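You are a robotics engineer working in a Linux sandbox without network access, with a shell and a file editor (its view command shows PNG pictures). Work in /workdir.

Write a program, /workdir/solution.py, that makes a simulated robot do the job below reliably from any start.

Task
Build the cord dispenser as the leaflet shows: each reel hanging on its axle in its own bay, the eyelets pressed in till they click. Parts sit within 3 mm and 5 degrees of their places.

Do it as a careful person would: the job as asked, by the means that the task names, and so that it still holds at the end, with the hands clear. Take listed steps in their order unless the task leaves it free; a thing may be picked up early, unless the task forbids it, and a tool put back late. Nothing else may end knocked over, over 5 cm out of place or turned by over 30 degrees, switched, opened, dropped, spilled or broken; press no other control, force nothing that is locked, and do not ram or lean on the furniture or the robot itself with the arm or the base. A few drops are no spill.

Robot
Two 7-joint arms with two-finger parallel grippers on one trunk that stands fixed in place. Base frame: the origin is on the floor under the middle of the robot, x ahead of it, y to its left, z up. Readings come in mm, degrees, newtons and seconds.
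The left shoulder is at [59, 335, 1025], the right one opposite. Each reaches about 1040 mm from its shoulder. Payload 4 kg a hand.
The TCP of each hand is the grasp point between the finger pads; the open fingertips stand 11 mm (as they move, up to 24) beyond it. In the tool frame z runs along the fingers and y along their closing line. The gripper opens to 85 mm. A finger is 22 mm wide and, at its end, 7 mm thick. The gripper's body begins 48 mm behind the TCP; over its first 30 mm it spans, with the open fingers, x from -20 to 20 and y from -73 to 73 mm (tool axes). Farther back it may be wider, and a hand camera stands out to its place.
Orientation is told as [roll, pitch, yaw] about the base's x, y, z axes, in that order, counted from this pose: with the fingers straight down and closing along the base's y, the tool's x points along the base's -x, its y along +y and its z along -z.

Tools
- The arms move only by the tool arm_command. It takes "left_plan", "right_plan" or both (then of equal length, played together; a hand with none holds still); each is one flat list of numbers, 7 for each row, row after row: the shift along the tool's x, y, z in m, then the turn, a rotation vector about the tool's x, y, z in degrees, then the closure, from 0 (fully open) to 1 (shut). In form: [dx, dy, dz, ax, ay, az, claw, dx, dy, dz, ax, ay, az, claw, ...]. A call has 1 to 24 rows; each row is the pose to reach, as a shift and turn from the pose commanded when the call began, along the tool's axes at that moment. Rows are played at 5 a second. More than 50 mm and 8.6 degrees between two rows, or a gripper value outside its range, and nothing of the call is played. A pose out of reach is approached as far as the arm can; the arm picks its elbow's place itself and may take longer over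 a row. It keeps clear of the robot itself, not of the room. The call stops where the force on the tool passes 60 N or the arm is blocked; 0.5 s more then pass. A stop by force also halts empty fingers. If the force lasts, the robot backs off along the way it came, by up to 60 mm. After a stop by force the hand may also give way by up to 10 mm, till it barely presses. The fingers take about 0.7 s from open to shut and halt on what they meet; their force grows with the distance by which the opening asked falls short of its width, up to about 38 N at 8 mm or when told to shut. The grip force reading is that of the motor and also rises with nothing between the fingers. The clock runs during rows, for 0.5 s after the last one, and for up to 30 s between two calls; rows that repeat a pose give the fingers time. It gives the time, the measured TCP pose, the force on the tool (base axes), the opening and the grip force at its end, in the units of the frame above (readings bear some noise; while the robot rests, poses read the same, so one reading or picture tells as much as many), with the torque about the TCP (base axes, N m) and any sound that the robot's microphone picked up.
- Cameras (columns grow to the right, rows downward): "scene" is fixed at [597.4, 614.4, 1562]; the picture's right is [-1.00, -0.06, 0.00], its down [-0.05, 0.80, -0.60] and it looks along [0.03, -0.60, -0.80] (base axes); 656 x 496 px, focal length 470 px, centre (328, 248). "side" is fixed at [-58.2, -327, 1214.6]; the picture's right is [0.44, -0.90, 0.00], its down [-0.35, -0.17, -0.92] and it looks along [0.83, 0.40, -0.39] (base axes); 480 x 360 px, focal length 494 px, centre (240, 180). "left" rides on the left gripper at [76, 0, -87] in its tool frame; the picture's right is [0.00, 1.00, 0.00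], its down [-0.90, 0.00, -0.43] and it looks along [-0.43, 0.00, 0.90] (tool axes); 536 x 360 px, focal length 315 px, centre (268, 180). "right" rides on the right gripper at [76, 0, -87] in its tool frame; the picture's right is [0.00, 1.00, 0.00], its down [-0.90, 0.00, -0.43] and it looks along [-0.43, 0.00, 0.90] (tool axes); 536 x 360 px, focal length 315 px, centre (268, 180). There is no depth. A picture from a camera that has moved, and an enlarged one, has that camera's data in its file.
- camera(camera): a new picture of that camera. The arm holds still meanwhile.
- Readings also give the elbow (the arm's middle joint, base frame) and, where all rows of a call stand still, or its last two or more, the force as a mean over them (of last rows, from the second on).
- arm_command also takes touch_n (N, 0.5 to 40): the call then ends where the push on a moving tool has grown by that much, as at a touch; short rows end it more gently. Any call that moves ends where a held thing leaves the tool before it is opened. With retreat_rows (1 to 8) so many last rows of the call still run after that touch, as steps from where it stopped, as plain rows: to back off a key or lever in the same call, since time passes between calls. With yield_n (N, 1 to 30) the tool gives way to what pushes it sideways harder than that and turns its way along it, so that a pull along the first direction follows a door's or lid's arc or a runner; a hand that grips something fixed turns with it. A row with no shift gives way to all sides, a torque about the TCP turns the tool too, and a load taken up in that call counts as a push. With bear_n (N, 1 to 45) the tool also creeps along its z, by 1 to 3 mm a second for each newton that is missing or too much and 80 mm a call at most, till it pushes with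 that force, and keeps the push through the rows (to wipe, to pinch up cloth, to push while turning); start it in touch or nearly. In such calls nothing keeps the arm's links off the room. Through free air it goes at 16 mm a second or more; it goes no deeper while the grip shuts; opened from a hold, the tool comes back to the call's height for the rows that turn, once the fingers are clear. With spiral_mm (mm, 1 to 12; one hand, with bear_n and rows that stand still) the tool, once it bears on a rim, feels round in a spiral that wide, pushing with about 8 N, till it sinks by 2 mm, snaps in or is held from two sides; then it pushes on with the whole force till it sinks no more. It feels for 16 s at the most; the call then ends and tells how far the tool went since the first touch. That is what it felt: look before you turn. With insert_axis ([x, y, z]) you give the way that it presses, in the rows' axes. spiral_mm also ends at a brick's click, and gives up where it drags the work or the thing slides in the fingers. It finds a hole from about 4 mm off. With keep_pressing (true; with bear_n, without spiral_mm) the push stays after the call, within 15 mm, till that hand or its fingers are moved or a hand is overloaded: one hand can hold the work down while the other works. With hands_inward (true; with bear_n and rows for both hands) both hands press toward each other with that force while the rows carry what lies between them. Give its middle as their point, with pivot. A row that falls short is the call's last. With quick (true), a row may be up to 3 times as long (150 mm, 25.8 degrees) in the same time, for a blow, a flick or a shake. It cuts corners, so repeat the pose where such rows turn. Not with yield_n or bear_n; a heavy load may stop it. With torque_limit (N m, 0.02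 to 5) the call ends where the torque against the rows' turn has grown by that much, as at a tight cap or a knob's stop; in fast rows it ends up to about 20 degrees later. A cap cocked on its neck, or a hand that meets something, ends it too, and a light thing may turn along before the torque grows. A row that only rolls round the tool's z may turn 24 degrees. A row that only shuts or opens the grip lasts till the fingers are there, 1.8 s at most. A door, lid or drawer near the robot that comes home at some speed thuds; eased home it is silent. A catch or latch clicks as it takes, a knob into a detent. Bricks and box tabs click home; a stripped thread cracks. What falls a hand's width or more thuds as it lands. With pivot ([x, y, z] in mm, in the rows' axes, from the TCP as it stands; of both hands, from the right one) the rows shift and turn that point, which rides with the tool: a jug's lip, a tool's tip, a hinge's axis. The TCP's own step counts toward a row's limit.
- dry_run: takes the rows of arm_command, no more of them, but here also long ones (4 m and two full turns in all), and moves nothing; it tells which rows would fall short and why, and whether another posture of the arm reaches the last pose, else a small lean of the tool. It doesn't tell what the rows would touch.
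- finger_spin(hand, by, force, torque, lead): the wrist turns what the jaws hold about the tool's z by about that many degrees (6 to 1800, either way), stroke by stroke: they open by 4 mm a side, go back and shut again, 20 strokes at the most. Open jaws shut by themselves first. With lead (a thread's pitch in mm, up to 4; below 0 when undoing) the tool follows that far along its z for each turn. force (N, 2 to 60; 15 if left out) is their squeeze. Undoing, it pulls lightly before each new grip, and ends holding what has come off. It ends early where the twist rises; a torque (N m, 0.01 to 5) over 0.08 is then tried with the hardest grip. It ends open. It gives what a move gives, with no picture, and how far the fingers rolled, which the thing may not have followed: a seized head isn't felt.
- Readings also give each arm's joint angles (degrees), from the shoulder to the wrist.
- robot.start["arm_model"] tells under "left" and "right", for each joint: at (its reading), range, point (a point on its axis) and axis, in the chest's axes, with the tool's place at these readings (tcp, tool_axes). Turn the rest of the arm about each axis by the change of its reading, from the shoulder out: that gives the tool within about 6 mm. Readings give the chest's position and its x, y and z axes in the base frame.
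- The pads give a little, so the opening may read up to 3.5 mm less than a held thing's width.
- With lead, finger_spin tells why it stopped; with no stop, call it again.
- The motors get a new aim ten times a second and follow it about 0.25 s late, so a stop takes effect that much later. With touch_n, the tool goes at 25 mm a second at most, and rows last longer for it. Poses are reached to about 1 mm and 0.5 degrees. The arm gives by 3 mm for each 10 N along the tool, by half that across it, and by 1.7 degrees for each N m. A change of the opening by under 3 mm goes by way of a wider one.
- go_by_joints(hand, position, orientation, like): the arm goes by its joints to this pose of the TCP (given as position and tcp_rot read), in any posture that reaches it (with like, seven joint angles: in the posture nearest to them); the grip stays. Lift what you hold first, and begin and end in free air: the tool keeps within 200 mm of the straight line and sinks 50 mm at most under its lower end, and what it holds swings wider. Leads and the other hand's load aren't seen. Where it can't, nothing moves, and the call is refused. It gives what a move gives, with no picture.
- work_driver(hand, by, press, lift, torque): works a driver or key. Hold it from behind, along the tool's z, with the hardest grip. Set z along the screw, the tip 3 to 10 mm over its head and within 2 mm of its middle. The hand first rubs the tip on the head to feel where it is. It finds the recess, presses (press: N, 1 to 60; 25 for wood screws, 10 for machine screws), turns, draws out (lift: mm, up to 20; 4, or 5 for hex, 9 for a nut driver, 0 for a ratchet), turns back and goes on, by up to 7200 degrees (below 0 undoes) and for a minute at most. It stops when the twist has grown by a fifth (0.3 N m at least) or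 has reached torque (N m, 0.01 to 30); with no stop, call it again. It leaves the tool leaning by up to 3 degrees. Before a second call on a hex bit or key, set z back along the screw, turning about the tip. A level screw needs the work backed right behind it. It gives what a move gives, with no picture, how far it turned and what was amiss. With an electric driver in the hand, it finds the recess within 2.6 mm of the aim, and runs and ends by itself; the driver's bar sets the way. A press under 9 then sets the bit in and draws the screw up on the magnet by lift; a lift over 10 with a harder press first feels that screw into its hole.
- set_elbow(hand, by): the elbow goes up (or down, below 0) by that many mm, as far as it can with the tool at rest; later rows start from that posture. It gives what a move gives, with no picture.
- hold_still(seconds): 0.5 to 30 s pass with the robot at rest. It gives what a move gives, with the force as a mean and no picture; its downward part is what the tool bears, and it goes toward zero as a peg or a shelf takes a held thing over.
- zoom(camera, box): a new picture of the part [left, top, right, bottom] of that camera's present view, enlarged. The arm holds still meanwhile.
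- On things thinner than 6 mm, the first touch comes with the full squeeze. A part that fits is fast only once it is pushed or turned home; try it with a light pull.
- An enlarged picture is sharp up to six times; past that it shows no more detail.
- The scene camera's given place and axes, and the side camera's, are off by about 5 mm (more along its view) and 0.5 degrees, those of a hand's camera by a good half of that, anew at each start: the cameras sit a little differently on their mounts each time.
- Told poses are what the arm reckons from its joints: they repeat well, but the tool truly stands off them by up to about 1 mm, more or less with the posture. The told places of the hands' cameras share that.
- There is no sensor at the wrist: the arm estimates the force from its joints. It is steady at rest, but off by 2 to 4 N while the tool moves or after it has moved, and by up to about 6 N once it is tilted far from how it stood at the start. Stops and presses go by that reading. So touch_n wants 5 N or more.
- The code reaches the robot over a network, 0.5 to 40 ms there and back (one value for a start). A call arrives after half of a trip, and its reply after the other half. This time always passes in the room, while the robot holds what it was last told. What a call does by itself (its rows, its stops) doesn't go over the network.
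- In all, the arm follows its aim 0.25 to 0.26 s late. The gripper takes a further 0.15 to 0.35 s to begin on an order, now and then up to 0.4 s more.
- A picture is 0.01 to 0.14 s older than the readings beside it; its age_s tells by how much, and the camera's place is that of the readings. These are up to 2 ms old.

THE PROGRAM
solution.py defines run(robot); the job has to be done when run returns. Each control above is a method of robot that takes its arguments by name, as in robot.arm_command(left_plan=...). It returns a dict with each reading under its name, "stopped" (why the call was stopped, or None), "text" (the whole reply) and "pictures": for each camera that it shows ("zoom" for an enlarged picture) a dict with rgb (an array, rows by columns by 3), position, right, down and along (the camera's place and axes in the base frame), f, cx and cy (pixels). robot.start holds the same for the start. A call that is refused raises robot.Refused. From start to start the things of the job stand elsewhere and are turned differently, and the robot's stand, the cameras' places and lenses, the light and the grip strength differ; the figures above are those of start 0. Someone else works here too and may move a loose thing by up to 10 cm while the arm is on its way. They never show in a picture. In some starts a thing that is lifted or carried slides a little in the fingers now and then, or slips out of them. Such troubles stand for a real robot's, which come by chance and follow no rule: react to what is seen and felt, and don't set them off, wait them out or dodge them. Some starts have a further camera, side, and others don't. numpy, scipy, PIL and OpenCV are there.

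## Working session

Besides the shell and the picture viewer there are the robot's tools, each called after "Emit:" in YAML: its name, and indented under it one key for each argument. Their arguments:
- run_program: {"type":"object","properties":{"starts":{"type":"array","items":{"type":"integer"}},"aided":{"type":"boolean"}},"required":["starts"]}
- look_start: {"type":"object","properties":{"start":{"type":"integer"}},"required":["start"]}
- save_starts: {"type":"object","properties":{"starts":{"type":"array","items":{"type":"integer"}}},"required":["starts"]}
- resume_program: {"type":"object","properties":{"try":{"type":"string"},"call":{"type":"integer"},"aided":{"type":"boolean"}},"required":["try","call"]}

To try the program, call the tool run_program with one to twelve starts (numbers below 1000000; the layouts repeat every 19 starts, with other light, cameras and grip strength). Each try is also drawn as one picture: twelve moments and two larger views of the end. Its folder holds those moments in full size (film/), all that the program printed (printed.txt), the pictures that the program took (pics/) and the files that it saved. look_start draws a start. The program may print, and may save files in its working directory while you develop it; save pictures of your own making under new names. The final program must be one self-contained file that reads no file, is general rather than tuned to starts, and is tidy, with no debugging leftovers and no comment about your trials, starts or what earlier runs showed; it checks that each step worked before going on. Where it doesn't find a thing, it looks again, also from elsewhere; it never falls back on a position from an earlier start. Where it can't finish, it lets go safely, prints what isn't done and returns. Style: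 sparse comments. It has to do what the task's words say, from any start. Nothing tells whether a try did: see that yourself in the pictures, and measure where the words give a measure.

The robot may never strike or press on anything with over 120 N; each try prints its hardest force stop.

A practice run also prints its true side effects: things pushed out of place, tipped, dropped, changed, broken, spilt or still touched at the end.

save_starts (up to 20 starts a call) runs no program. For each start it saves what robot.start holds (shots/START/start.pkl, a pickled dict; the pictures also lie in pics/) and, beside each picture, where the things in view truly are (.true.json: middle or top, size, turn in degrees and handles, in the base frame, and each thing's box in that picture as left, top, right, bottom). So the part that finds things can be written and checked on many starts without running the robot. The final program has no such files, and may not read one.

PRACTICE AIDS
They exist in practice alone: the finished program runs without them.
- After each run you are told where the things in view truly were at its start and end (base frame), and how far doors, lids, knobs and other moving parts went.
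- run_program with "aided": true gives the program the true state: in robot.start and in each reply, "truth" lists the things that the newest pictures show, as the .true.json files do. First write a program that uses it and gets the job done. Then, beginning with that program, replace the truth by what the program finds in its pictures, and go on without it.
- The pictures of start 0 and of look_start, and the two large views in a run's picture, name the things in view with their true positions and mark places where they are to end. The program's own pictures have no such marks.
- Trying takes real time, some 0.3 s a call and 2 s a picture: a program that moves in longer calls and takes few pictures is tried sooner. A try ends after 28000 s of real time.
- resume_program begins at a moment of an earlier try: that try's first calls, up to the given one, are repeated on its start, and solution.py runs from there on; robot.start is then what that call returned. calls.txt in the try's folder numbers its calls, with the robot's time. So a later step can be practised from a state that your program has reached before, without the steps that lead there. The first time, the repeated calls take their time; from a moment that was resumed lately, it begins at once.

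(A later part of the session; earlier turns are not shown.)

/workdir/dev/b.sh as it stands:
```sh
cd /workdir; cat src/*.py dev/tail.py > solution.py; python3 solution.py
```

Emit:
run_program:
  starts: [200,201,202,203,204,205,206,207,208,209,210,211]

```text
start 200: the program ran to its end; ended at 680 s after 486 calls; force stops 0; side effects: none; picture: runs/019_start200/film.png
truly, at the start (base frame, mm): dispenser base middle [761.0, 32.0, 750.0], turned -107.0 degrees; side cheek middle [569.0, 164.0, 775.0], turned -85.0 degrees; side cheek middle [622.0, 215.0, 775.0], turned -84.0 degrees; side cheek middle [764.0, 232.0, 775.0], turned -89.0 degrees; side cheek middle [753.0, 286.0, 775.0], turned -83.0 degrees; steel axle middle [658.0, -305.0, 761.0], turned -172.0 degrees; red reel middle [690.0, -171.0, 776.0], turned 175.0 degrees; steel axle middle [713.0, -297.0, 761.0], turned -172.0 degrees; yellow reel middle [775.0, -178.0, 776.0], turned 175.0 degrees; steel axle middle [767.0, -289.0, 761.0], turned -172.0 degrees; blue reel middle [605.0, -164.0, 776.0], turned 175.0 degrees; guide rail middle [558.0, 13.0, 759.0], turned -91.0 degrees; tie rail middle [612.0, 12.0, 757.0], turned -91.0 degrees; cord eyelet middle [583.0, 375.0, 755.0], turned -96.0 degrees; cord eyelet middle [632.0, 369.0, 755.0], turned -96.0 degrees; cord eyelet middle [682.0, 364.0, 755.0], turned -96.0 degrees
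truly, at the end (base frame, mm): dispenser base middle [761.0, 32.0, 750.0], turned -107.0 degrees; side cheek middle [731.0, -69.0, 783.0], turned -107.0 degrees; side cheek middle [751.0, -2.0, 783.0], turned -107.0 degrees; side cheek middle [771.0, 65.0, 783.0], turned -107.0 degrees; side cheek middle [791.0, 133.0, 783.0], turned -107.0 degrees; steel axle middle [740.0, -35.0, 804.0], turned 163.0 degrees; red reel middle [782.0, 99.0, 803.0], turned -17.0 degrees; steel axle middle [781.0, 98.0, 804.0], turned 163.0 degrees; yellow reel middle [761.0, 32.0, 803.0], turned 164.0 degrees; blue reel middle [740.0, -35.0, 803.0], turned 163.0 degrees; guide rail middle [717.0, 45.0, 785.0], turned -107.0 degrees; tie rail middle [804.0, 19.0, 783.0], turned -107.0 degrees; cord eyelet middle [737.0, 112.0, 793.0], turned -92.0 degrees; cord eyelet middle [697.0, -22.0, 793.0], turned -115.0 degrees; cord eyelet middle [717.0, 45.0, 793.0], turned -103.0 degrees; eyelet block middle [632.0, 369.0, 747.0], turned -96.0 degrees

start 201: the program ran to its end; ended at 584 s after 425 calls; force stops 0; side effects: none; picture: runs/019_start201/film.png
truly, at the start (base frame, mm): dispenser base middle [708.0, 50.0, 750.0], turned -90.0 degrees; side cheek middle [597.0, 224.0, 775.0], turned -84.0 degrees; side cheek middle [588.0, 276.0, 775.0], turned -93.0 degrees; side cheek middle [804.0, 216.0, 775.0], turned -92.0 degrees; side cheek middle [817.0, 273.0, 775.0], turned -113.0 degrees; steel axle middle [636.0, -286.0, 761.0], turned -153.0 degrees; red reel middle [725.0, -145.0, 776.0], turned -179.0 degrees; steel axle middle [686.0, -261.0, 761.0], turned -153.0 degrees; yellow reel middle [810.0, -143.0, 776.0], turned -179.0 degrees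; steel axle middle [735.0, -237.0, 761.0], turned -153.0 degrees; blue reel middle [640.0, -147.0, 776.0], turned -179.0 degrees; guide rail middle [534.0, 29.0, 759.0], turned -91.0 degrees; tie rail middle [588.0, 29.0, 757.0], turned -91.0 degrees; cord eyelet middle [666.0, 362.0, 755.0], turned -74.0 degrees; cord eyelet middle [714.0, 376.0, 755.0], turned -74.0 degrees; cord eyelet middle [762.0, 390.0, 755.0], turned -74.0 degrees
truly, at the end (base frame, mm): dispenser base middle [708.0, 50.0, 750.0], turned -90.0 degrees; side cheek middle [708.0, 15.0, 783.0], turned -90.0 degrees; side cheek middle [708.0, -55.0, 783.0], turned -90.0 degrees; side cheek middle [708.0, 155.0, 783.0], turned -90.0 degrees; side cheek middle [708.0, 85.0, 783.0], turned -90.0 degrees; steel axle middle [708.0, -19.0, 804.0], turned 180.0 degrees; red reel middle [709.0, 121.0, 803.0], turned 180.0 degrees; steel axle middle [709.0, 121.0, 804.0], turned 180.0 degrees; yellow reel middle [708.0, 50.0, 803.0], turned 180.0 degrees; steel axle middle [708.0, 50.0, 804.0], turned 180.0 degrees; blue reel middle [708.0, -19.0, 803.0], turned 180.0 degrees; guide rail middle [663.0, 50.0, 785.0], turned -90.0 degrees; tie rail middle [753.0, 50.0, 783.0], turned -90.0 degrees; cord eyelet middle [663.0, 120.0, 793.0], turned -93.0 degrees; cord eyelet middle [662.0, -20.0, 793.0], turned -115.0 degrees; cord eyelet middle [663.0, 50.0, 793.0], turned -96.0 degrees

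start 202: the program ran to its end; ended at 636 s after 469 calls; force stops 0; side effects: none; picture: runs/019_start202/film.png
truly, at the start (base frame, mm): dispenser base middle [735.0, 36.0, 750.0], turned -89.0 degrees; side cheek middle [568.0, 214.0, 775.0], turned -100.0 degrees; side cheek middle [572.0, 276.0, 775.0], turned -81.0 degrees; side cheek middle [699.0, 223.0, 775.0], turned -94.0 degrees; side cheek middle [888.0, 253.0, 775.0], turned -79.0 degrees; steel axle middle [671.0, -317.0, 761.0], turned -163.0 degrees; red reel middle [681.0, -166.0, 776.0], turned 172.0 degrees; steel axle middle [724.0, -301.0, 761.0], turned -163.0 degrees; yellow reel middle [765.0, -178.0, 776.0], turned 172.0 degrees; steel axle middle [776.0, -285.0, 761.0], turned -163.0 degrees; blue reel middle [597.0, -153.0, 776.0], turned 172.0 degrees; guide rail middle [527.0, 32.0, 759.0], turned -91.0 degrees; tie rail middle [581.0, 31.0, 757.0], turned -91.0 degrees; cord eyelet middle [615.0, 403.0, 755.0], turned -121.0 degrees; cord eyelet middle [658.0, 377.0, 755.0], turned -121.0 degrees; cord eyelet middle [701.0, 352.0, 755.0], turned -121.0 degrees
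truly, at the end (base frame, mm): dispenser base middle [735.0, 36.0, 750.0], turned -89.0 degrees; side cheek middle [736.0, -69.0, 783.0], turned -89.0 degrees; side cheek middle [734.0, 71.0, 783.0], turned -89.0 degrees; side cheek middle [735.0, 1.0, 783.0], turned -89.0 degrees; side cheek middle [733.0, 141.0, 783.0], turned -89.0 degrees; steel axle middle [735.0, 36.0, 804.0], turned -179.0 degrees; red reel middle [734.0, 106.0, 803.0], turned -179.0 degrees; steel axle middle [734.0, 106.0, 804.0], turned -179.0 degrees; yellow reel middle [735.0, 36.0, 803.0], turned -179.0 degrees; steel axle middle [737.0, -34.0, 804.0], turned -179.0 degrees; blue reel middle [737.0, -34.0, 803.0], turned -179.0 degrees; guide rail middle [690.0, 34.0, 785.0], turned -89.0 degrees; tie rail middle [780.0, 37.0, 783.0], turned -89.0 degrees; cord eyelet middle [690.0, 34.0, 793.0], turned -129.0 degrees; cord eyelet middle [689.0, 104.0, 793.0], turned -146.0 degrees; cord eyelet middle [691.0, -35.0, 793.0], turned -142.0 degrees

start 203: the program ran to its end; ended at 614 s after 437 calls; force stops 0; side effects: none; picture: runs/019_start203/film.png
truly, at the start (base frame, mm): dispenser base middle [763.0, 15.0, 750.0], turned -88.0 degrees; side cheek middle [593.0, 188.0, 775.0], turned -84.0 degrees; side cheek middle [561.0, 248.0, 775.0], turned -101.0 degrees; side cheek middle [722.0, 180.0, 775.0], turned -92.0 degrees; side cheek middle [698.0, 258.0, 775.0], turned -117.0 degrees; steel axle middle [652.0, -303.0, 761.0], turned 175.0 degrees; red reel middle [669.0, -182.0, 776.0], turned 176.0 degrees; steel axle middle [707.0, -308.0, 761.0], turned 175.0 degrees; yellow reel middle [754.0, -187.0, 776.0], turned 176.0 degrees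; steel axle middle [762.0, -312.0, 761.0], turned 175.0 degrees; blue reel middle [584.0, -176.0, 776.0], turned 176.0 degrees; guide rail middle [533.0, 21.0, 759.0], turned -91.0 degrees; tie rail middle [587.0, 20.0, 757.0], turned -91.0 degrees; cord eyelet middle [625.0, 337.0, 755.0], turned -89.0 degrees; cord eyelet middle [675.0, 338.0, 755.0], turned -89.0 degrees; cord eyelet middle [725.0, 339.0, 755.0], turned -89.0 degrees
truly, at the end (base frame, mm): dispenser base middle [764.0, 15.0, 750.0], turned -88.0 degrees; side cheek middle [768.0, -89.0, 783.0], turned -88.0 degrees; side cheek middle [763.0, 51.0, 783.0], turned -88.0 degrees; side cheek middle [766.0, -19.0, 783.0], turned -88.0 degrees; side cheek middle [760.0, 121.0, 783.0], turned 92.0 degrees; steel axle middle [767.0, -54.0, 804.0], turned -178.0 degrees; red reel middle [762.0, 85.0, 803.0], turned 2.0 degrees; steel axle middle [762.0, 86.0, 804.0], turned -178.0 degrees; yellow reel middle [765.0, 16.0, 803.0], turned 2.0 degrees; steel axle middle [765.0, 15.0, 804.0], turned -178.0 degrees; blue reel middle [766.0, -54.0, 803.0], turned -178.0 degrees; guide rail middle [719.0, 14.0, 785.0], turned -88.0 degrees; tie rail middle [809.0, 18.0, 783.0], turned -88.0 degrees; cord eyelet middle [719.0, 14.0, 793.0], turned -98.0 degrees; cord eyelet middle [721.0, -56.0, 793.0], turned -108.0 degrees; cord eyelet middle [716.0, 84.0, 793.0], turned -100.0 degrees

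start 204: the program ran to its end; ended at 557 s after 410 calls; force stops 0; side effects: none; picture: runs/019_start204/film.png
truly, at the start (base frame, mm): dispenser base middle [748.0, 26.0, 750.0], turned -92.0 degrees; side cheek middle [579.0, 231.0, 775.0], turned -91.0 degrees; side cheek middle [580.0, 285.0, 775.0], turned -105.0 degrees; side cheek middle [762.0, 202.0, 775.0], turned -83.0 degrees; side cheek middle [719.0, 279.0, 775.0], turned -85.0 degrees; steel axle middle [544.0, -276.0, 761.0], turned 163.0 degrees; red reel middle [631.0, -155.0, 776.0], turned 178.0 degrees; steel axle middle [596.0, -292.0, 761.0], turned 163.0 degrees; yellow reel middle [716.0, -158.0, 776.0], turned 178.0 degrees; steel axle middle [649.0, -307.0, 761.0], turned 163.0 degrees; blue reel middle [546.0, -153.0, 776.0], turned 178.0 degrees; guide rail middle [553.0, 22.0, 759.0], turned -87.0 degrees; tie rail middle [607.0, 25.0, 757.0], turned -87.0 degrees; cord eyelet middle [695.0, 390.0, 755.0], turned -92.0 degrees; cord eyelet middle [745.0, 388.0, 755.0], turned -92.0 degrees; cord eyelet middle [795.0, 386.0, 755.0], turned -92.0 degrees
truly, at the end (base frame, mm): dispenser base middle [748.0, 26.0, 750.0], turned -92.0 degrees; side cheek middle [748.0, 61.0, 783.0], turned -91.0 degrees; side cheek middle [750.0, 131.0, 783.0], turned -91.0 degrees; side cheek middle [745.0, -79.0, 783.0], turned -91.0 degrees; side cheek middle [747.0, -9.0, 783.0], turned -91.0 degrees; steel axle middle [746.0, -45.0, 804.0], turned 178.0 degrees; red reel middle [749.0, 96.0, 803.0], turned -180.0 degrees; yellow reel middle [747.0, 26.0, 803.0], turned 178.0 degrees; steel axle middle [749.0, 96.0, 804.0], turned -2.0 degrees; blue reel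 middle [746.0, -44.0, 803.0], turned 179.0 degrees; guide rail middle [702.0, 26.0, 785.0], turned -92.0 degrees; tie rail middle [793.0, 25.0, 783.0], turned -92.0 degrees; cord eyelet middle [700.0, -44.0, 793.0], turned -135.0 degrees; cord eyelet middle [702.0, 26.0, 793.0], turned -136.0 degrees; cord eyelet middle [704.0, 96.0, 793.0], turned -113.0 degrees; axle rest middle [596.0, -292.0, 750.0], turned -107.0 degrees

start 205: the program ran to its end; ended at 550 s after 409 calls; force stops 0; side effects: none; picture: runs/019_start205/film.png
truly, at the start (base frame, mm): dispenser base middle [733.0, 43.0, 750.0], turned -89.0 degrees; side cheek middle [612.0, 214.0, 775.0], turned -86.0 degrees; side cheek middle [569.0, 278.0, 775.0], turned -84.0 degrees; side cheek middle [798.0, 222.0, 775.0], turned -96.0 degrees; side cheek middle [769.0, 287.0, 775.0], turned -85.0 degrees; steel axle middle [593.0, -280.0, 761.0], turned -153.0 degrees; red reel middle [618.0, -144.0, 776.0], turned 180.0 degrees; steel axle middle [642.0, -255.0, 761.0], turned -153.0 degrees; yellow reel middle [703.0, -145.0, 776.0], turned 180.0 degrees; steel axle middle [691.0, -230.0, 761.0], turned -153.0 degrees; blue reel middle [533.0, -144.0, 776.0], turned 180.0 degrees; guide rail middle [551.0, 58.0, 759.0], turned -88.0 degrees; tie rail middle [605.0, 60.0, 757.0], turned -88.0 degrees; cord eyelet middle [654.0, 354.0, 755.0], turned -87.0 degrees; cord eyelet middle [704.0, 356.0, 755.0], turned -87.0 degrees; cord eyelet middle [754.0, 358.0, 755.0], turned -87.0 degrees
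truly, at the end (base frame, mm): dispenser base middle [733.0, 43.0, 750.0], turned -89.0 degrees; side cheek middle [734.0, 8.0, 783.0], turned -89.0 degrees; side cheek middle [732.0, 78.0, 783.0], turned -89.0 degrees; side cheek middle [731.0, 148.0, 783.0], turned -89.0 degrees; side cheek middle [735.0, -62.0, 783.0], turned -89.0 degrees; steel axle middle [735.0, -27.0, 804.0], turned -179.0 degrees; red reel middle [732.0, 112.0, 803.0], turned -179.0 degrees; yellow reel middle [733.0, 44.0, 803.0], turned -179.0 degrees; steel axle middle [732.0, 112.0, 804.0], turned -179.0 degrees; blue reel middle [735.0, -27.0, 803.0], turned -179.0 degrees; guide rail middle [688.0, 41.0, 785.0], turned -89.0 degrees; tie rail middle [778.0, 44.0, 783.0], turned -89.0 degrees; cord eyelet middle [687.0, 111.0, 793.0], turned -98.0 degrees; cord eyelet middle [688.0, 41.0, 793.0], turned -104.0 degrees; cord eyelet middle [690.0, -29.0, 793.0], turned -113.0 degrees; eyelet block middle [704.0, 356.0, 747.0], turned -87.0 degrees

start 206: the program ran to its end; ended at 552 s after 406 calls; force stops 0; side effects: none; picture: runs/019_start206/film.png
truly, at the start (base frame, mm): dispenser base middle [732.0, 32.0, 750.0], turned -88.0 degrees; side cheek middle [593.0, 228.0, 775.0], turned -90.0 degrees; side cheek middle [610.0, 285.0, 775.0], turned -93.0 degrees; side cheek middle [727.0, 192.0, 775.0], turned -87.0 degrees; side cheek middle [825.0, 279.0, 775.0], turned -120.0 degrees; steel axle middle [628.0, -291.0, 761.0], turned 171.0 degrees; red reel middle [712.0, -165.0, 776.0], turned -173.0 degrees; steel axle middle [683.0, -300.0, 761.0], turned 171.0 degrees; yellow reel middle [796.0, -155.0, 776.0], turned -173.0 degrees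; steel axle middle [737.0, -309.0, 761.0], turned 171.0 degrees; blue reel middle [628.0, -175.0, 776.0], turned -173.0 degrees; guide rail middle [568.0, 41.0, 759.0], turned -87.0 degrees; tie rail middle [622.0, 44.0, 757.0], turned -87.0 degrees; cord eyelet middle [586.0, 335.0, 755.0], turned -80.0 degrees; cord eyelet middle [635.0, 344.0, 755.0], turned -80.0 degrees; cord eyelet middle [685.0, 353.0, 755.0], turned -80.0 degrees
truly, at the end (base frame, mm): dispenser base middle [732.0, 32.0, 750.0], turned -88.0 degrees; side cheek middle [731.0, 67.0, 783.0], turned -88.0 degrees; side cheek middle [733.0, -3.0, 783.0], turned -88.0 degrees; side cheek middle [736.0, -73.0, 783.0], turned -88.0 degrees; side cheek middle [728.0, 137.0, 783.0], turned -88.0 degrees; steel axle middle [735.0, -38.0, 804.0], turned -178.0 degrees; red reel middle [729.0, 102.0, 803.0], turned 2.0 degrees; yellow reel middle [733.0, 31.0, 803.0], turned 2.0 degrees; steel axle middle [729.0, 101.0, 804.0], turned -178.0 degrees; blue reel middle [735.0, -39.0, 803.0], turned -178.0 degrees; guide rail middle [687.0, 30.0, 785.0], turned -88.0 degrees; tie rail middle [777.0, 34.0, 783.0], turned -88.0 degrees; cord eyelet middle [684.0, 100.0, 793.0], turned -88.0 degrees; cord eyelet middle [687.0, 30.0, 793.0], turned -84.0 degrees; cord eyelet middle [690.0, -40.0, 793.0], turned -116.0 degrees; eyelet block middle [635.0, 344.0, 747.0], turned -80.0 degrees

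start 207: the program ran to its end; ended at 581 s after 414 calls; force stops 0; side effects: none; picture: runs/019_start207/film.png
truly, at the start (base frame, mm): dispenser base middle [735.0, 35.0, 750.0], turned -81.0 degrees; side cheek middle [583.0, 229.0, 775.0], turned -86.0 degrees; side cheek middle [598.0, 272.0, 775.0], turned -90.0 degrees; side cheek middle [758.0, 218.0, 775.0], turned -96.0 degrees; side cheek middle [746.0, 269.0, 775.0], turned -84.0 degrees; steel axle middle [575.0, -313.0, 761.0], turned -154.0 degrees; red reel middle [642.0, -179.0, 776.0], turned 179.0 degrees; steel axle middle [624.0, -289.0, 761.0], turned -154.0 degrees; yellow reel middle [727.0, -181.0, 776.0], turned 179.0 degrees; steel axle middle [674.0, -265.0, 761.0], turned -154.0 degrees; blue reel middle [557.0, -177.0, 776.0], turned 179.0 degrees; guide rail middle [525.0, -1.0, 759.0], turned -90.0 degrees; tie rail middle [579.0, -1.0, 757.0], turned -90.0 degrees; cord eyelet middle [721.0, 331.0, 755.0], turned -76.0 degrees; cord eyelet middle [769.0, 343.0, 755.0], turned -76.0 degrees; cord eyelet middle [817.0, 355.0, 755.0], turned -76.0 degrees
truly, at the end (base frame, mm): dispenser base middle [735.0, 35.0, 750.0], turned -81.0 degrees; side cheek middle [753.0, -68.0, 783.0], turned -81.0 degrees; side cheek middle [730.0, 70.0, 783.0], turned -81.0 degrees; side cheek middle [718.0, 139.0, 783.0], turned -80.0 degrees; side cheek middle [741.0, 1.0, 783.0], turned -81.0 degrees; steel axle middle [747.0, -34.0, 804.0], turned -170.0 degrees; red reel middle [724.0, 105.0, 803.0], turned 9.0 degrees; yellow reel middle [736.0, 36.0, 803.0], turned -170.0 degrees; blue reel middle [747.0, -33.0, 803.0], turned 10.0 degrees; guide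 rail middle [690.0, 28.0, 785.0], turned -81.0 degrees; tie rail middle [780.0, 43.0, 783.0], turned -81.0 degrees; cord eyelet middle [690.0, 28.0, 793.0], turned -97.0 degrees; cord eyelet middle [702.0, -41.0, 793.0], turned -135.0 degrees; cord eyelet middle [679.0, 97.0, 793.0], turned -111.0 degrees; axle rest middle [624.0, -289.0, 750.0], turned -64.0 degrees

start 208: the program ran to its end; ended at 593 s after 432 calls; force stops 0; side effects: none; picture: runs/019_start208/film.png
truly, at the start (base frame, mm): dispenser base middle [750.0, 25.0, 750.0], turned -102.0 degrees; side cheek middle [618.0, 210.0, 775.0], turned -87.0 degrees; side cheek middle [625.0, 262.0, 775.0], turned -93.0 degrees; side cheek middle [778.0, 217.0, 775.0], turned -88.0 degrees; side cheek middle [767.0, 264.0, 775.0], turned -85.0 degrees; steel axle middle [578.0, -302.0, 761.0], turned -175.0 degrees; red reel middle [686.0, -177.0, 776.0], turned -174.0 degrees; steel axle middle [632.0, -297.0, 761.0], turned -175.0 degrees; yellow reel middle [771.0, -168.0, 776.0], turned -174.0 degrees; steel axle middle [687.0, -293.0, 761.0], turned -175.0 degrees; blue reel middle [602.0, -186.0, 776.0], turned -174.0 degrees; guide rail middle [558.0, 22.0, 759.0], turned -92.0 degrees; tie rail middle [612.0, 20.0, 757.0], turned -92.0 degrees; cord eyelet middle [578.0, 333.0, 755.0], turned -82.0 degrees; cord eyelet middle [628.0, 340.0, 755.0], turned -82.0 degrees; cord eyelet middle [677.0, 347.0, 755.0], turned -82.0 degrees
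truly, at the end (base frame, mm): dispenser base middle [750.0, 25.0, 750.0], turned -102.0 degrees; side cheek middle [728.0, -78.0, 783.0], turned -102.0 degrees; side cheek middle [743.0, -9.0, 783.0], turned -102.0 degrees; side cheek middle [757.0, 59.0, 783.0], turned -102.0 degrees; side cheek middle [772.0, 127.0, 783.0], turned -102.0 degrees; steel axle middle [736.0, -44.0, 804.0], turned 168.0 degrees; red reel middle [764.0, 93.0, 803.0], turned 168.0 degrees; yellow reel middle [750.0, 24.0, 803.0], turned -12.0 degrees; steel axle middle [764.0, 93.0, 804.0], turned 168.0 degrees; blue reel middle [736.0, -44.0, 803.0], turned 168.0 degrees; guide rail middle [705.0, 33.0, 785.0], turned -102.0 degrees; tie rail middle [794.0, 16.0, 783.0], turned -102.0 degrees; cord eyelet middle [720.0, 102.0, 793.0], turned -70.0 degrees; cord eyelet middle [705.0, 33.0, 793.0], turned -113.0 degrees; cord eyelet middle [691.0, -35.0, 793.0], turned -114.0 degrees; eyelet block middle [628.0, 340.0, 747.0], turned -82.0 degrees

start 209: the program ran to its end; ended at 587 s after 429 calls; force stops 0; side effects: none; picture: runs/019_start209/film.png
truly, at the start (base frame, mm): dispenser base middle [717.0, 20.0, 750.0], turned -87.0 degrees; side cheek middle [617.0, 215.0, 775.0], turned -102.0 degrees; side cheek middle [611.0, 274.0, 775.0], turned -87.0 degrees; side cheek middle [861.0, 216.0, 775.0], turned -83.0 degrees; side cheek middle [864.0, 268.0, 775.0], turned -96.0 degrees; steel axle middle [623.0, -275.0, 761.0], turned -176.0 degrees; red reel middle [638.0, -178.0, 776.0], turned -177.0 degrees; steel axle middle [678.0, -271.0, 761.0], turned -176.0 degrees; yellow reel middle [722.0, -173.0, 776.0], turned -177.0 degrees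; steel axle middle [733.0, -267.0, 761.0], turned -176.0 degrees; blue reel middle [553.0, -183.0, 776.0], turned -177.0 degrees; guide rail middle [528.0, 57.0, 759.0], turned -94.0 degrees; tie rail middle [582.0, 53.0, 757.0], turned -94.0 degrees; cord eyelet middle [649.0, 411.0, 755.0], turned -115.0 degrees; cord eyelet middle [695.0, 391.0, 755.0], turned -115.0 degrees; cord eyelet middle [740.0, 370.0, 755.0], turned -115.0 degrees
truly, at the end (base frame, mm): dispenser base middle [717.0, 20.0, 750.0], turned -87.0 degrees; side cheek middle [715.0, 55.0, 783.0], turned -87.0 degrees; side cheek middle [718.0, -15.0, 783.0], turned -87.0 degrees; side cheek middle [722.0, -85.0, 783.0], turned -87.0 degrees; side cheek middle [711.0, 125.0, 783.0], turned -87.0 degrees; steel axle middle [720.0, -49.0, 804.0], turned -177.0 degrees; red reel middle [713.0, 90.0, 803.0], turned -177.0 degrees; steel axle middle [717.0, 19.0, 804.0], turned -177.0 degrees; yellow reel middle [717.0, 19.0, 803.0], turned -177.0 degrees; steel axle middle [713.0, 91.0, 804.0], turned -177.0 degrees; blue reel middle [720.0, -49.0, 803.0], turned -177.0 degrees; guide rail middle [671.0, 17.0, 785.0], turned -87.0 degrees; tie rail middle [762.0, 23.0, 783.0], turned -87.0 degrees; cord eyelet middle [675.0, -52.0, 793.0], turned -134.0 degrees; cord eyelet middle [671.0, 17.0, 793.0], turned -136.0 degrees; cord eyelet middle [667.0, 87.0, 793.0], turned -139.0 degrees

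start 210: the program ran to its end; ended at 1692 s after 704 calls; force stops 0; side effects: none; picture: runs/019_start210/film.png
truly, at the start (base frame, mm): dispenser base middle [757.0, 37.0, 750.0], turned -98.0 degrees; side cheek middle [598.0, 184.0, 775.0], turned -70.0 degrees; side cheek middle [578.0, 269.0, 775.0], turned -91.0 degrees; side cheek middle [737.0, 216.0, 775.0], turned -98.0 degrees; side cheek middle [770.0, 281.0, 775.0], turned -96.0 degrees; steel axle middle [677.0, -274.0, 761.0], turned 169.0 degrees; red reel middle [680.0, -179.0, 776.0], turned -177.0 degrees; steel axle middle [731.0, -285.0, 761.0], turned 169.0 degrees; yellow reel middle [765.0, -174.0, 776.0], turned -177.0 degrees; steel axle middle [785.0, -296.0, 761.0], turned 169.0 degrees; blue reel middle [595.0, -184.0, 776.0], turned -177.0 degrees; guide rail middle [545.0, 21.0, 759.0], turned -98.0 degrees; tie rail middle [599.0, 13.0, 757.0], turned -98.0 degrees; cord eyelet middle [665.0, 377.0, 755.0], turned -79.0 degrees; cord eyelet middle [714.0, 386.0, 755.0], turned -79.0 degrees; cord eyelet middle [764.0, 395.0, 755.0], turned -79.0 degrees
truly, at the end (base frame, mm): dispenser base middle [757.0, 38.0, 750.0], turned -98.0 degrees; side cheek middle [782.0, 211.0, 775.0], turned 82.0 degrees; side cheek middle [902.0, 211.0, 775.0], turned -95.0 degrees; side cheek middle [752.0, 3.0, 783.0], turned -99.0 degrees; side cheek middle [770.0, 281.0, 775.0], turned -96.0 degrees; steel axle middle [677.0, -274.0, 761.0], turned 169.0 degrees; red reel middle [680.0, -179.0, 776.0], turned -177.0 degrees; steel axle middle [731.0, -285.0, 761.0], turned 169.0 degrees; yellow reel middle [765.0, -174.0, 776.0], turned -177.0 degrees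; steel axle middle [785.0, -296.0, 761.0], turned 169.0 degrees; blue reel middle [595.0, -184.0, 776.0], turned -177.0 degrees; guide rail middle [545.0, 21.0, 759.0], turned -98.0 degrees; tie rail middle [599.0, 13.0, 757.0], turned -98.0 degrees; cord eyelet middle [665.0, 377.0, 755.0], turned -79.0 degrees; cord eyelet middle [714.0, 386.0, 755.0], turned -79.0 degrees; cord eyelet middle [764.0, 395.0, 755.0], turned -79.0 degrees
Giving up: the cheek has not gone home. Not mounted: cheek, cheek, cheek, tie rail, guide rail, eyelet, eyelet, eyelet, red reel, yellow reel, blue reel

start 211: the program ran to its end; ended at 555 s after 406 calls; force stops 0; side effects: none; picture: runs/019_start211/film.png
truly, at the start (base frame, mm): dispenser base middle [764.0, 43.0, 750.0], turned -94.0 degrees; side cheek middle [587.0, 190.0, 775.0], turned -89.0 degrees; side cheek middle [579.0, 257.0, 775.0], turned -88.0 degrees; side cheek middle [722.0, 218.0, 775.0], turned -83.0 degrees; side cheek middle [767.0, 276.0, 775.0], turned -95.0 degrees; steel axle middle [609.0, -301.0, 761.0], turned -166.0 degrees; red reel middle [721.0, -160.0, 776.0], turned -172.0 degrees; steel axle middle [663.0, -288.0, 761.0], turned -166.0 degrees; yellow reel middle [805.0, -148.0, 776.0], turned -172.0 degrees; steel axle middle [716.0, -275.0, 761.0], turned -166.0 degrees; blue reel middle [637.0, -172.0, 776.0], turned -172.0 degrees; guide rail middle [564.0, 38.0, 759.0], turned -99.0 degrees; tie rail middle [617.0, 29.0, 757.0], turned -99.0 degrees; cord eyelet middle [602.0, 377.0, 755.0], turned -111.0 degrees; cord eyelet middle [648.0, 359.0, 755.0], turned -111.0 degrees; cord eyelet middle [695.0, 341.0, 755.0], turned -111.0 degrees
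truly, at the end (base frame, mm): dispenser base middle [764.0, 43.0, 750.0], turned -94.0 degrees; side cheek middle [757.0, -62.0, 783.0], turned -94.0 degrees; side cheek middle [766.0, 78.0, 783.0], turned -94.0 degrees; side cheek middle [762.0, 8.0, 783.0], turned -94.0 degrees; side cheek middle [771.0, 147.0, 783.0], turned -93.0 degrees; steel axle middle [759.0, -27.0, 804.0], turned 176.0 degrees; red reel middle [768.0, 112.0, 803.0], turned 176.0 degrees; yellow reel middle [764.0, 43.0, 803.0], turned 176.0 degrees; steel axle middle [768.0, 112.0, 804.0], turned 176.0 degrees; blue reel middle [759.0, -27.0, 803.0], turned 176.0 degrees; guide rail middle [718.0, 45.0, 785.0], turned -94.0 degrees; tie rail middle [809.0, 40.0, 783.0], turned -94.0 degrees; cord eyelet middle [714.0, -24.0, 793.0], turned -129.0 degrees; cord eyelet middle [723.0, 115.0, 793.0], turned -116.0 degrees; cord eyelet middle [718.0, 45.0, 793.0], turned -138.0 degrees; eyelet block middle [648.0, 359.0, 747.0], turned -111.0 degrees
```

View /workdir/runs/019_start210/film.png

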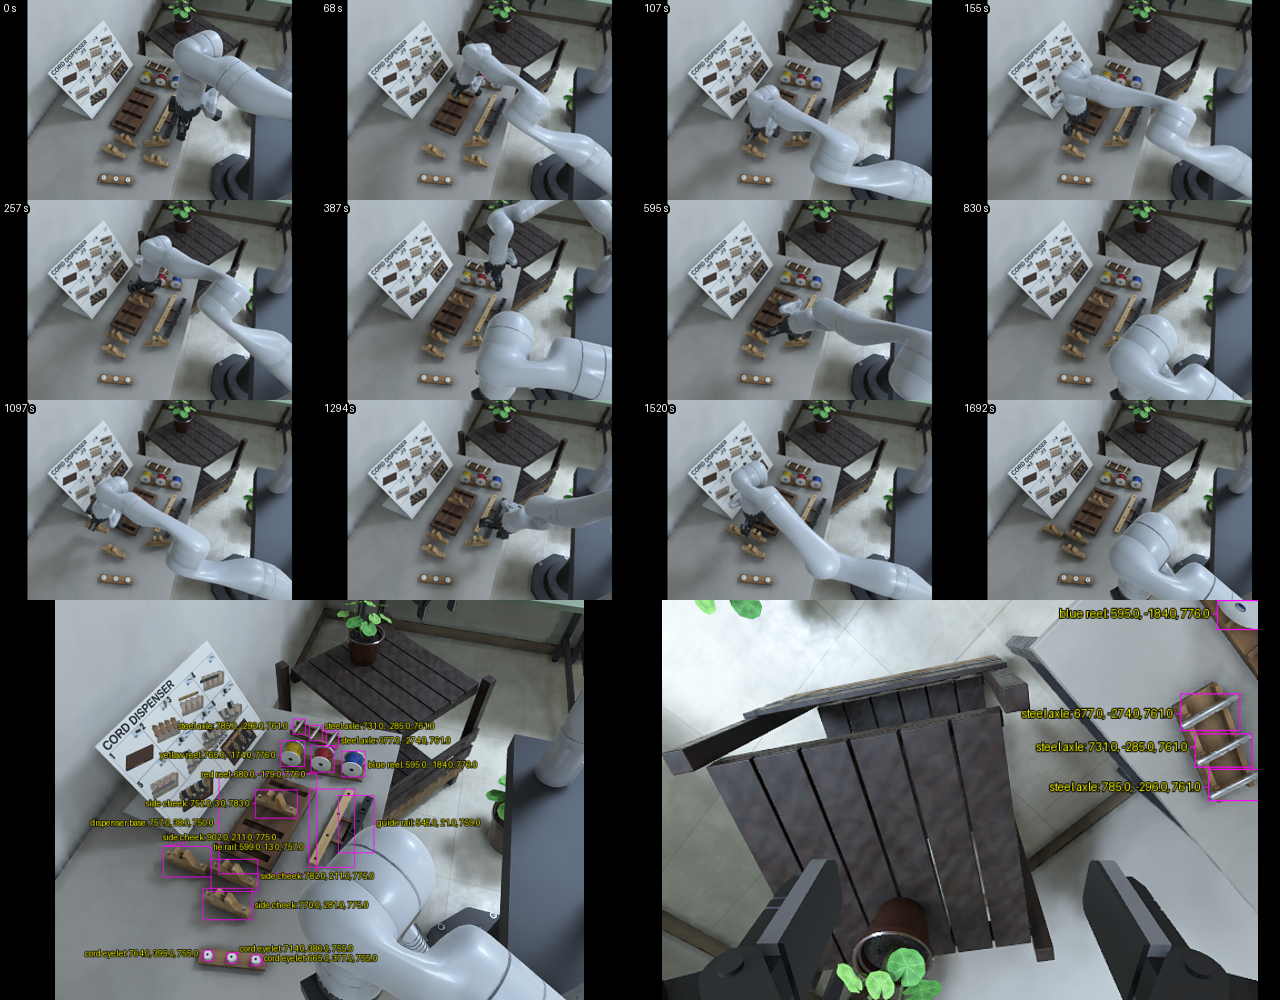

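```bash
cd /workdir; ls runs/019_start210 runs/019_start210/pics | head -120 | tr '\n' ' '; ls runs/019_start210/pics | wc -l; cat dev/common.py; cat dev/tail.py
```

```text
runs/019_start210: calls.txt film film.png pics printed.txt solution.py  runs/019_start210/pics: 000_left.json 000_left.png 000_right.json 000_right.png 000_scene.json 000_scene.png 000_side.json 000_side.png 001_zoom.json 001_zoom.png 002_zoom.json 002_zoom.png 003_zoom.json 003_zoom.png 004_zoom.json 004_zoom.png 009_right.json 009_right.png 012_right.json 012_right.png 014_right.json 014_right.png 016_right.json 016_right.png 020_left.json 020_left.png 022_left.json 022_left.png 027_zoom.json 027_zoom.png 035_left.json 035_left.png 037_left.json 037_left.png 039_left.json 039_left.png 041_left.json 041_left.png 051_left.json 051_left.png 057_zoom.json 057_zoom.png 067_left.json 067_left.png 069_left.json 069_left.png 071_left.json 071_left.png 080_left.json 080_left.png 085_left.json 085_left.png 087_left.json 087_left.png 103_left.json 103_left.png 106_left.json 106_left.png 109_left.json 109_left.png 111_left.json 111_left.png 113_left.json 113_left.png 115_left.json 115_left.png 118_left.json 118_left.png 121_left.json 121_left.png 123_left.json 123_left.png 125_left.json 125_left.png 128_left.json 128_left.png 131_left.json 131_left.png 133_left.json 133_left.png 136_left.json 136_left.png 138_left.json 138_left.png 140_left.json 140_left.png 143_left.json 143_left.png 145_left.json 145_left.png 147_left.json 147_left.png 150_left.json 150_left.png 152_left.json 152_left.png 154_left.json 154_left.png 157_left.json 157_left.png 159_left.json 159_left.png 161_left.json 161_left.png 164_left.json 164_left.png 166_left.json 166_left.png 169_left.json 169_left.png 171_left.json 474
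import os;os.environ["OPENBLAS_NUM_THREADS"]="1";os.environ["OMP_NUM_THREADS"]="1"
import glob,pickle,sys,time,os,json
for _f in sorted(glob.glob('/workdir/src/*.py')): exec(compile(open(_f).read(),_f,'exec'))
np.set_printoptions(precision=2,suppress=True,linewidth=160)
def load(f): return pickle.load(open(f,'rb'))
def tcp(o,n):
    T=shift(*o[n+'_position']);T[:3,:3]=Rotation.from_euler('xyz',o[n+'_tcp_rot'],degrees=True).as_matrix()@np.diag([-1.,1,-1]);return T
def overlay(view,items,others=(),sc=2):
    im=cv2.resize(view.rgb,None,fx=sc,fy=sc,interpolation=cv2.INTER_CUBIC)
    for shape,pose in items:
        m=Match(view,shape,pose,1,others)
        if not len(m.local): continue
        _,a=m.misses(pose,0.2)
        for p,g in zip(m.pixels,a): cv2.circle(im,tuple(int(v) for v in ((p+.5)*sc-.5)*16),20,(0,255,0) if g>.4 else (255,0,0),-1,cv2.LINE_AA,4)
    return im
def mont(ims,cols,fn='/workdir/pics/a.png',sc=1):
    h=max(i.shape[0] for i in ims);w=max(i.shape[1] for i in ims)
    M=np.zeros((h*((len(ims)+cols-1)//cols),w*cols,3),np.uint8)
    for k,i in enumerate(ims): M[k//cols*h:k//cols*h+i.shape[0],k%cols*w:k%cols*w+i.shape[1]]=i
    if sc!=1:M=cv2.resize(M,None,fx=sc,fy=sc,interpolation=cv2.INTER_AREA)
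    cv2.imwrite(fn,M[...,::-1])
def fit_dims(make,p,free,obs,freedom,it=5,fl=0.3):
    """obs: list of [views,pose,others]"""
    p=dict(p)
    for k in range(it):
        sh=make(**p);rows=[];rhs=[];W=[];n=len(free)+6*len(obs)
        alt=[make(**{**p,f:p[f]+1e-4}) for f in free]
        for i,o in enumerate(obs):
            o[1],sc=fit(o[0],sh,o[1],freedom,o[2])
            for v in o[0]:
                m=Match(v,sh,o[1],2.5,o[2]);miss,ag=m.misses(o[1],max(fl,1.0*.6**k))
                eye=apply(inv(o[1]),place(v.pose));J=np.zeros((len(miss),n));loc=m.local
                for j,a in enumerate(alt):
                    q=a.edges(eye)[0];D=norm(loc[:,None]-q[None],axis=2);m.local=np.where(D.min(1)[:,None]<.01,q[D.argmin(1)],loc)
                    J[:,j]=m.drift(o[1])/m.scale/1e-4
                m.local=loc
                for j in range(6): J[:,len(free)+6*i+j]=m.drift(o[1]@NUDGES[j])/m.scale/.01
                rows.append(J);rhs.append(miss);W.append(ag*m.trust/.04)
        J=np.vstack(rows);r=np.concatenate(rhs);W=np.concatenate(W)
        H=(J.T*W)@J+np.diag(np.r_[np.ones(len(free)),np.tile(1/np.maximum(freedom,1e-3)**2,len(obs))])
        d=np.linalg.solve(H,(J.T*W)@r);sd=np.sqrt(np.diag(inv(H)))
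        for j,f in enumerate(free):p[f]+=d[j]
        for i,o in enumerate(obs): o[1]=o[1]@from_twist(d[len(free)+6*i:][:6])
    print(', '.join(f'{f}={p[f]:.2f}({sd[j]:.2f})' for j,f in enumerate(free)),'rms',np.sqrt(W@np.minimum(r**2,9)/W.sum()))
    return p
def dbg(*a): print(*[round(float(x),2) if isinstance(x,float) else x for x in a])
def loadlog(d):
    L=load(d+'/log.pkl')[:int(os.environ.get('N',9999))]
    for n,k,o in L:
        for p in o['pictures'].values(): p['rgb']=cv2.imdecode(p['rgb'],1)
    return L
class Replay:
    class Refused(Exception): pass
    class End(BaseException): pass
    def __init__(s,d): s.log=loadlog(d);s.start=s.log[0][2];s.i=0
    def __getattr__(s,n):
        def f(**k):
            s.i+=1
            if s.i>=len(s.log) or s.log[s.i][0]!=n: raise s.End(f'{s.i} {n}')
            return s.log[s.i][2]
        return f
def rundir(k): return glob.glob(f'/workdir/runs/{int(k):03d}_*')[0]
def allviews(d):
    global dbg
    _d=dbg;dbg=lambda *a:None
    r=Replay(d if '/' in d else '/workdir/runs/'+d);A={n:Arm(r,n) for n in ('left','right')}
    for a in A.values(): a.calibrate()
    dbg=_d;V={}
    for i,(n,k,o) in enumerate(r.log):
        if 'right_position' in o:
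            for a in A.values(): a.read(o)
        if n in('zoom','camera') and i>4 and k['camera'] in A:
            a=A[k['camera']];v=V[i]=a.view(list(o['pictures'].values())[0]);v.truth=o.get('truth');v.tool=a.pose;v.gap=a.gap
    return V


class _Log:
    def __init__(s, robot):
        s.r, s.Refused, s.start, s.log = robot, robot.Refused, robot.start, []
        s.keep('start', {}, robot.start)

    def keep(s, n, k, o):
        o = dict(o)
        o['pictures'] = {c: {**p, 'rgb': cv2.imencode('.png', np.asarray(p['rgb']))[1]} for c, p in o.get('pictures', {}).items()}
        s.log.append((n, k, o))

    def __getattr__(s, n):
        def f(**k):
            o = getattr(s.r, n)(**k)
            s.keep(n, k, o)
            if n not in ('camera', 'zoom'):
                ex = [l for l in o['text'].split('\n') if not l.startswith(('left_', 'right_', 'chest', 'time_s', 'left joints', 'right joints'))]
                if ex:
                    dbg('TEXT', ex)
            return o
        return f


_run, _lines = run, []


def dbg(*a):
    _lines.append(f'[{len(_L.log)-1}] ' + ' '.join(str(round(float(x), 2)) if isinstance(x, float) else str(x) for x in a))


def run(robot):
    global _L
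    import pickle, traceback, time
    np.set_printoptions(precision=2, suppress=True, linewidth=200)
    _L = _Log(robot)
    t0 = time.time()
    try:
        _run(_L)
    except Exception:
        dbg(traceback.format_exc()); print(traceback.format_exc()[-600:])
    finally:
        dbg('real', time.time() - t0, 'cpu', time.process_time())
        pickle.dump(_L.log, open('log.pkl', 'wb'))
        open('dbg.txt', 'w').write('\n'.join(_lines) + '\n')
```

```bash
cd /workdir && cat > dev/pp.py <<'EOF'
import sys,glob,cv2,numpy as np
ims=[]
for a in sys.argv[2:]:
    f=glob.glob(f'/workdir/runs/{sys.argv[1]}/pics/{int(a):03d}_*.png')[0];im=cv2.imread(f);cv2.putText(im,a,(4,20),0,.7,(255,0,255),2);ims.append(im)
h=max(i.shape[0] for i in ims);w=max(i.shape[1] for i in ims);cols=3
M=np.zeros((h*((len(ims)+cols-1)//cols),w*cols,3),np.uint8)
for k,i in enumerate(ims): M[k//cols*h:k//cols*h+i.shape[0],k%cols*w:k%cols*w+i.shape[1]]=i
cv2.imwrite('/workdir/pics/a.png',cv2.resize(M,None,fx=.8,fy=.8,interpolation=cv2.INTER_AREA))
EOF
python3 dev/pp.py 019_start210 41 51 67 71 80 85 87 103 106; sh dev/b.sh
```

```text
(no output)
```

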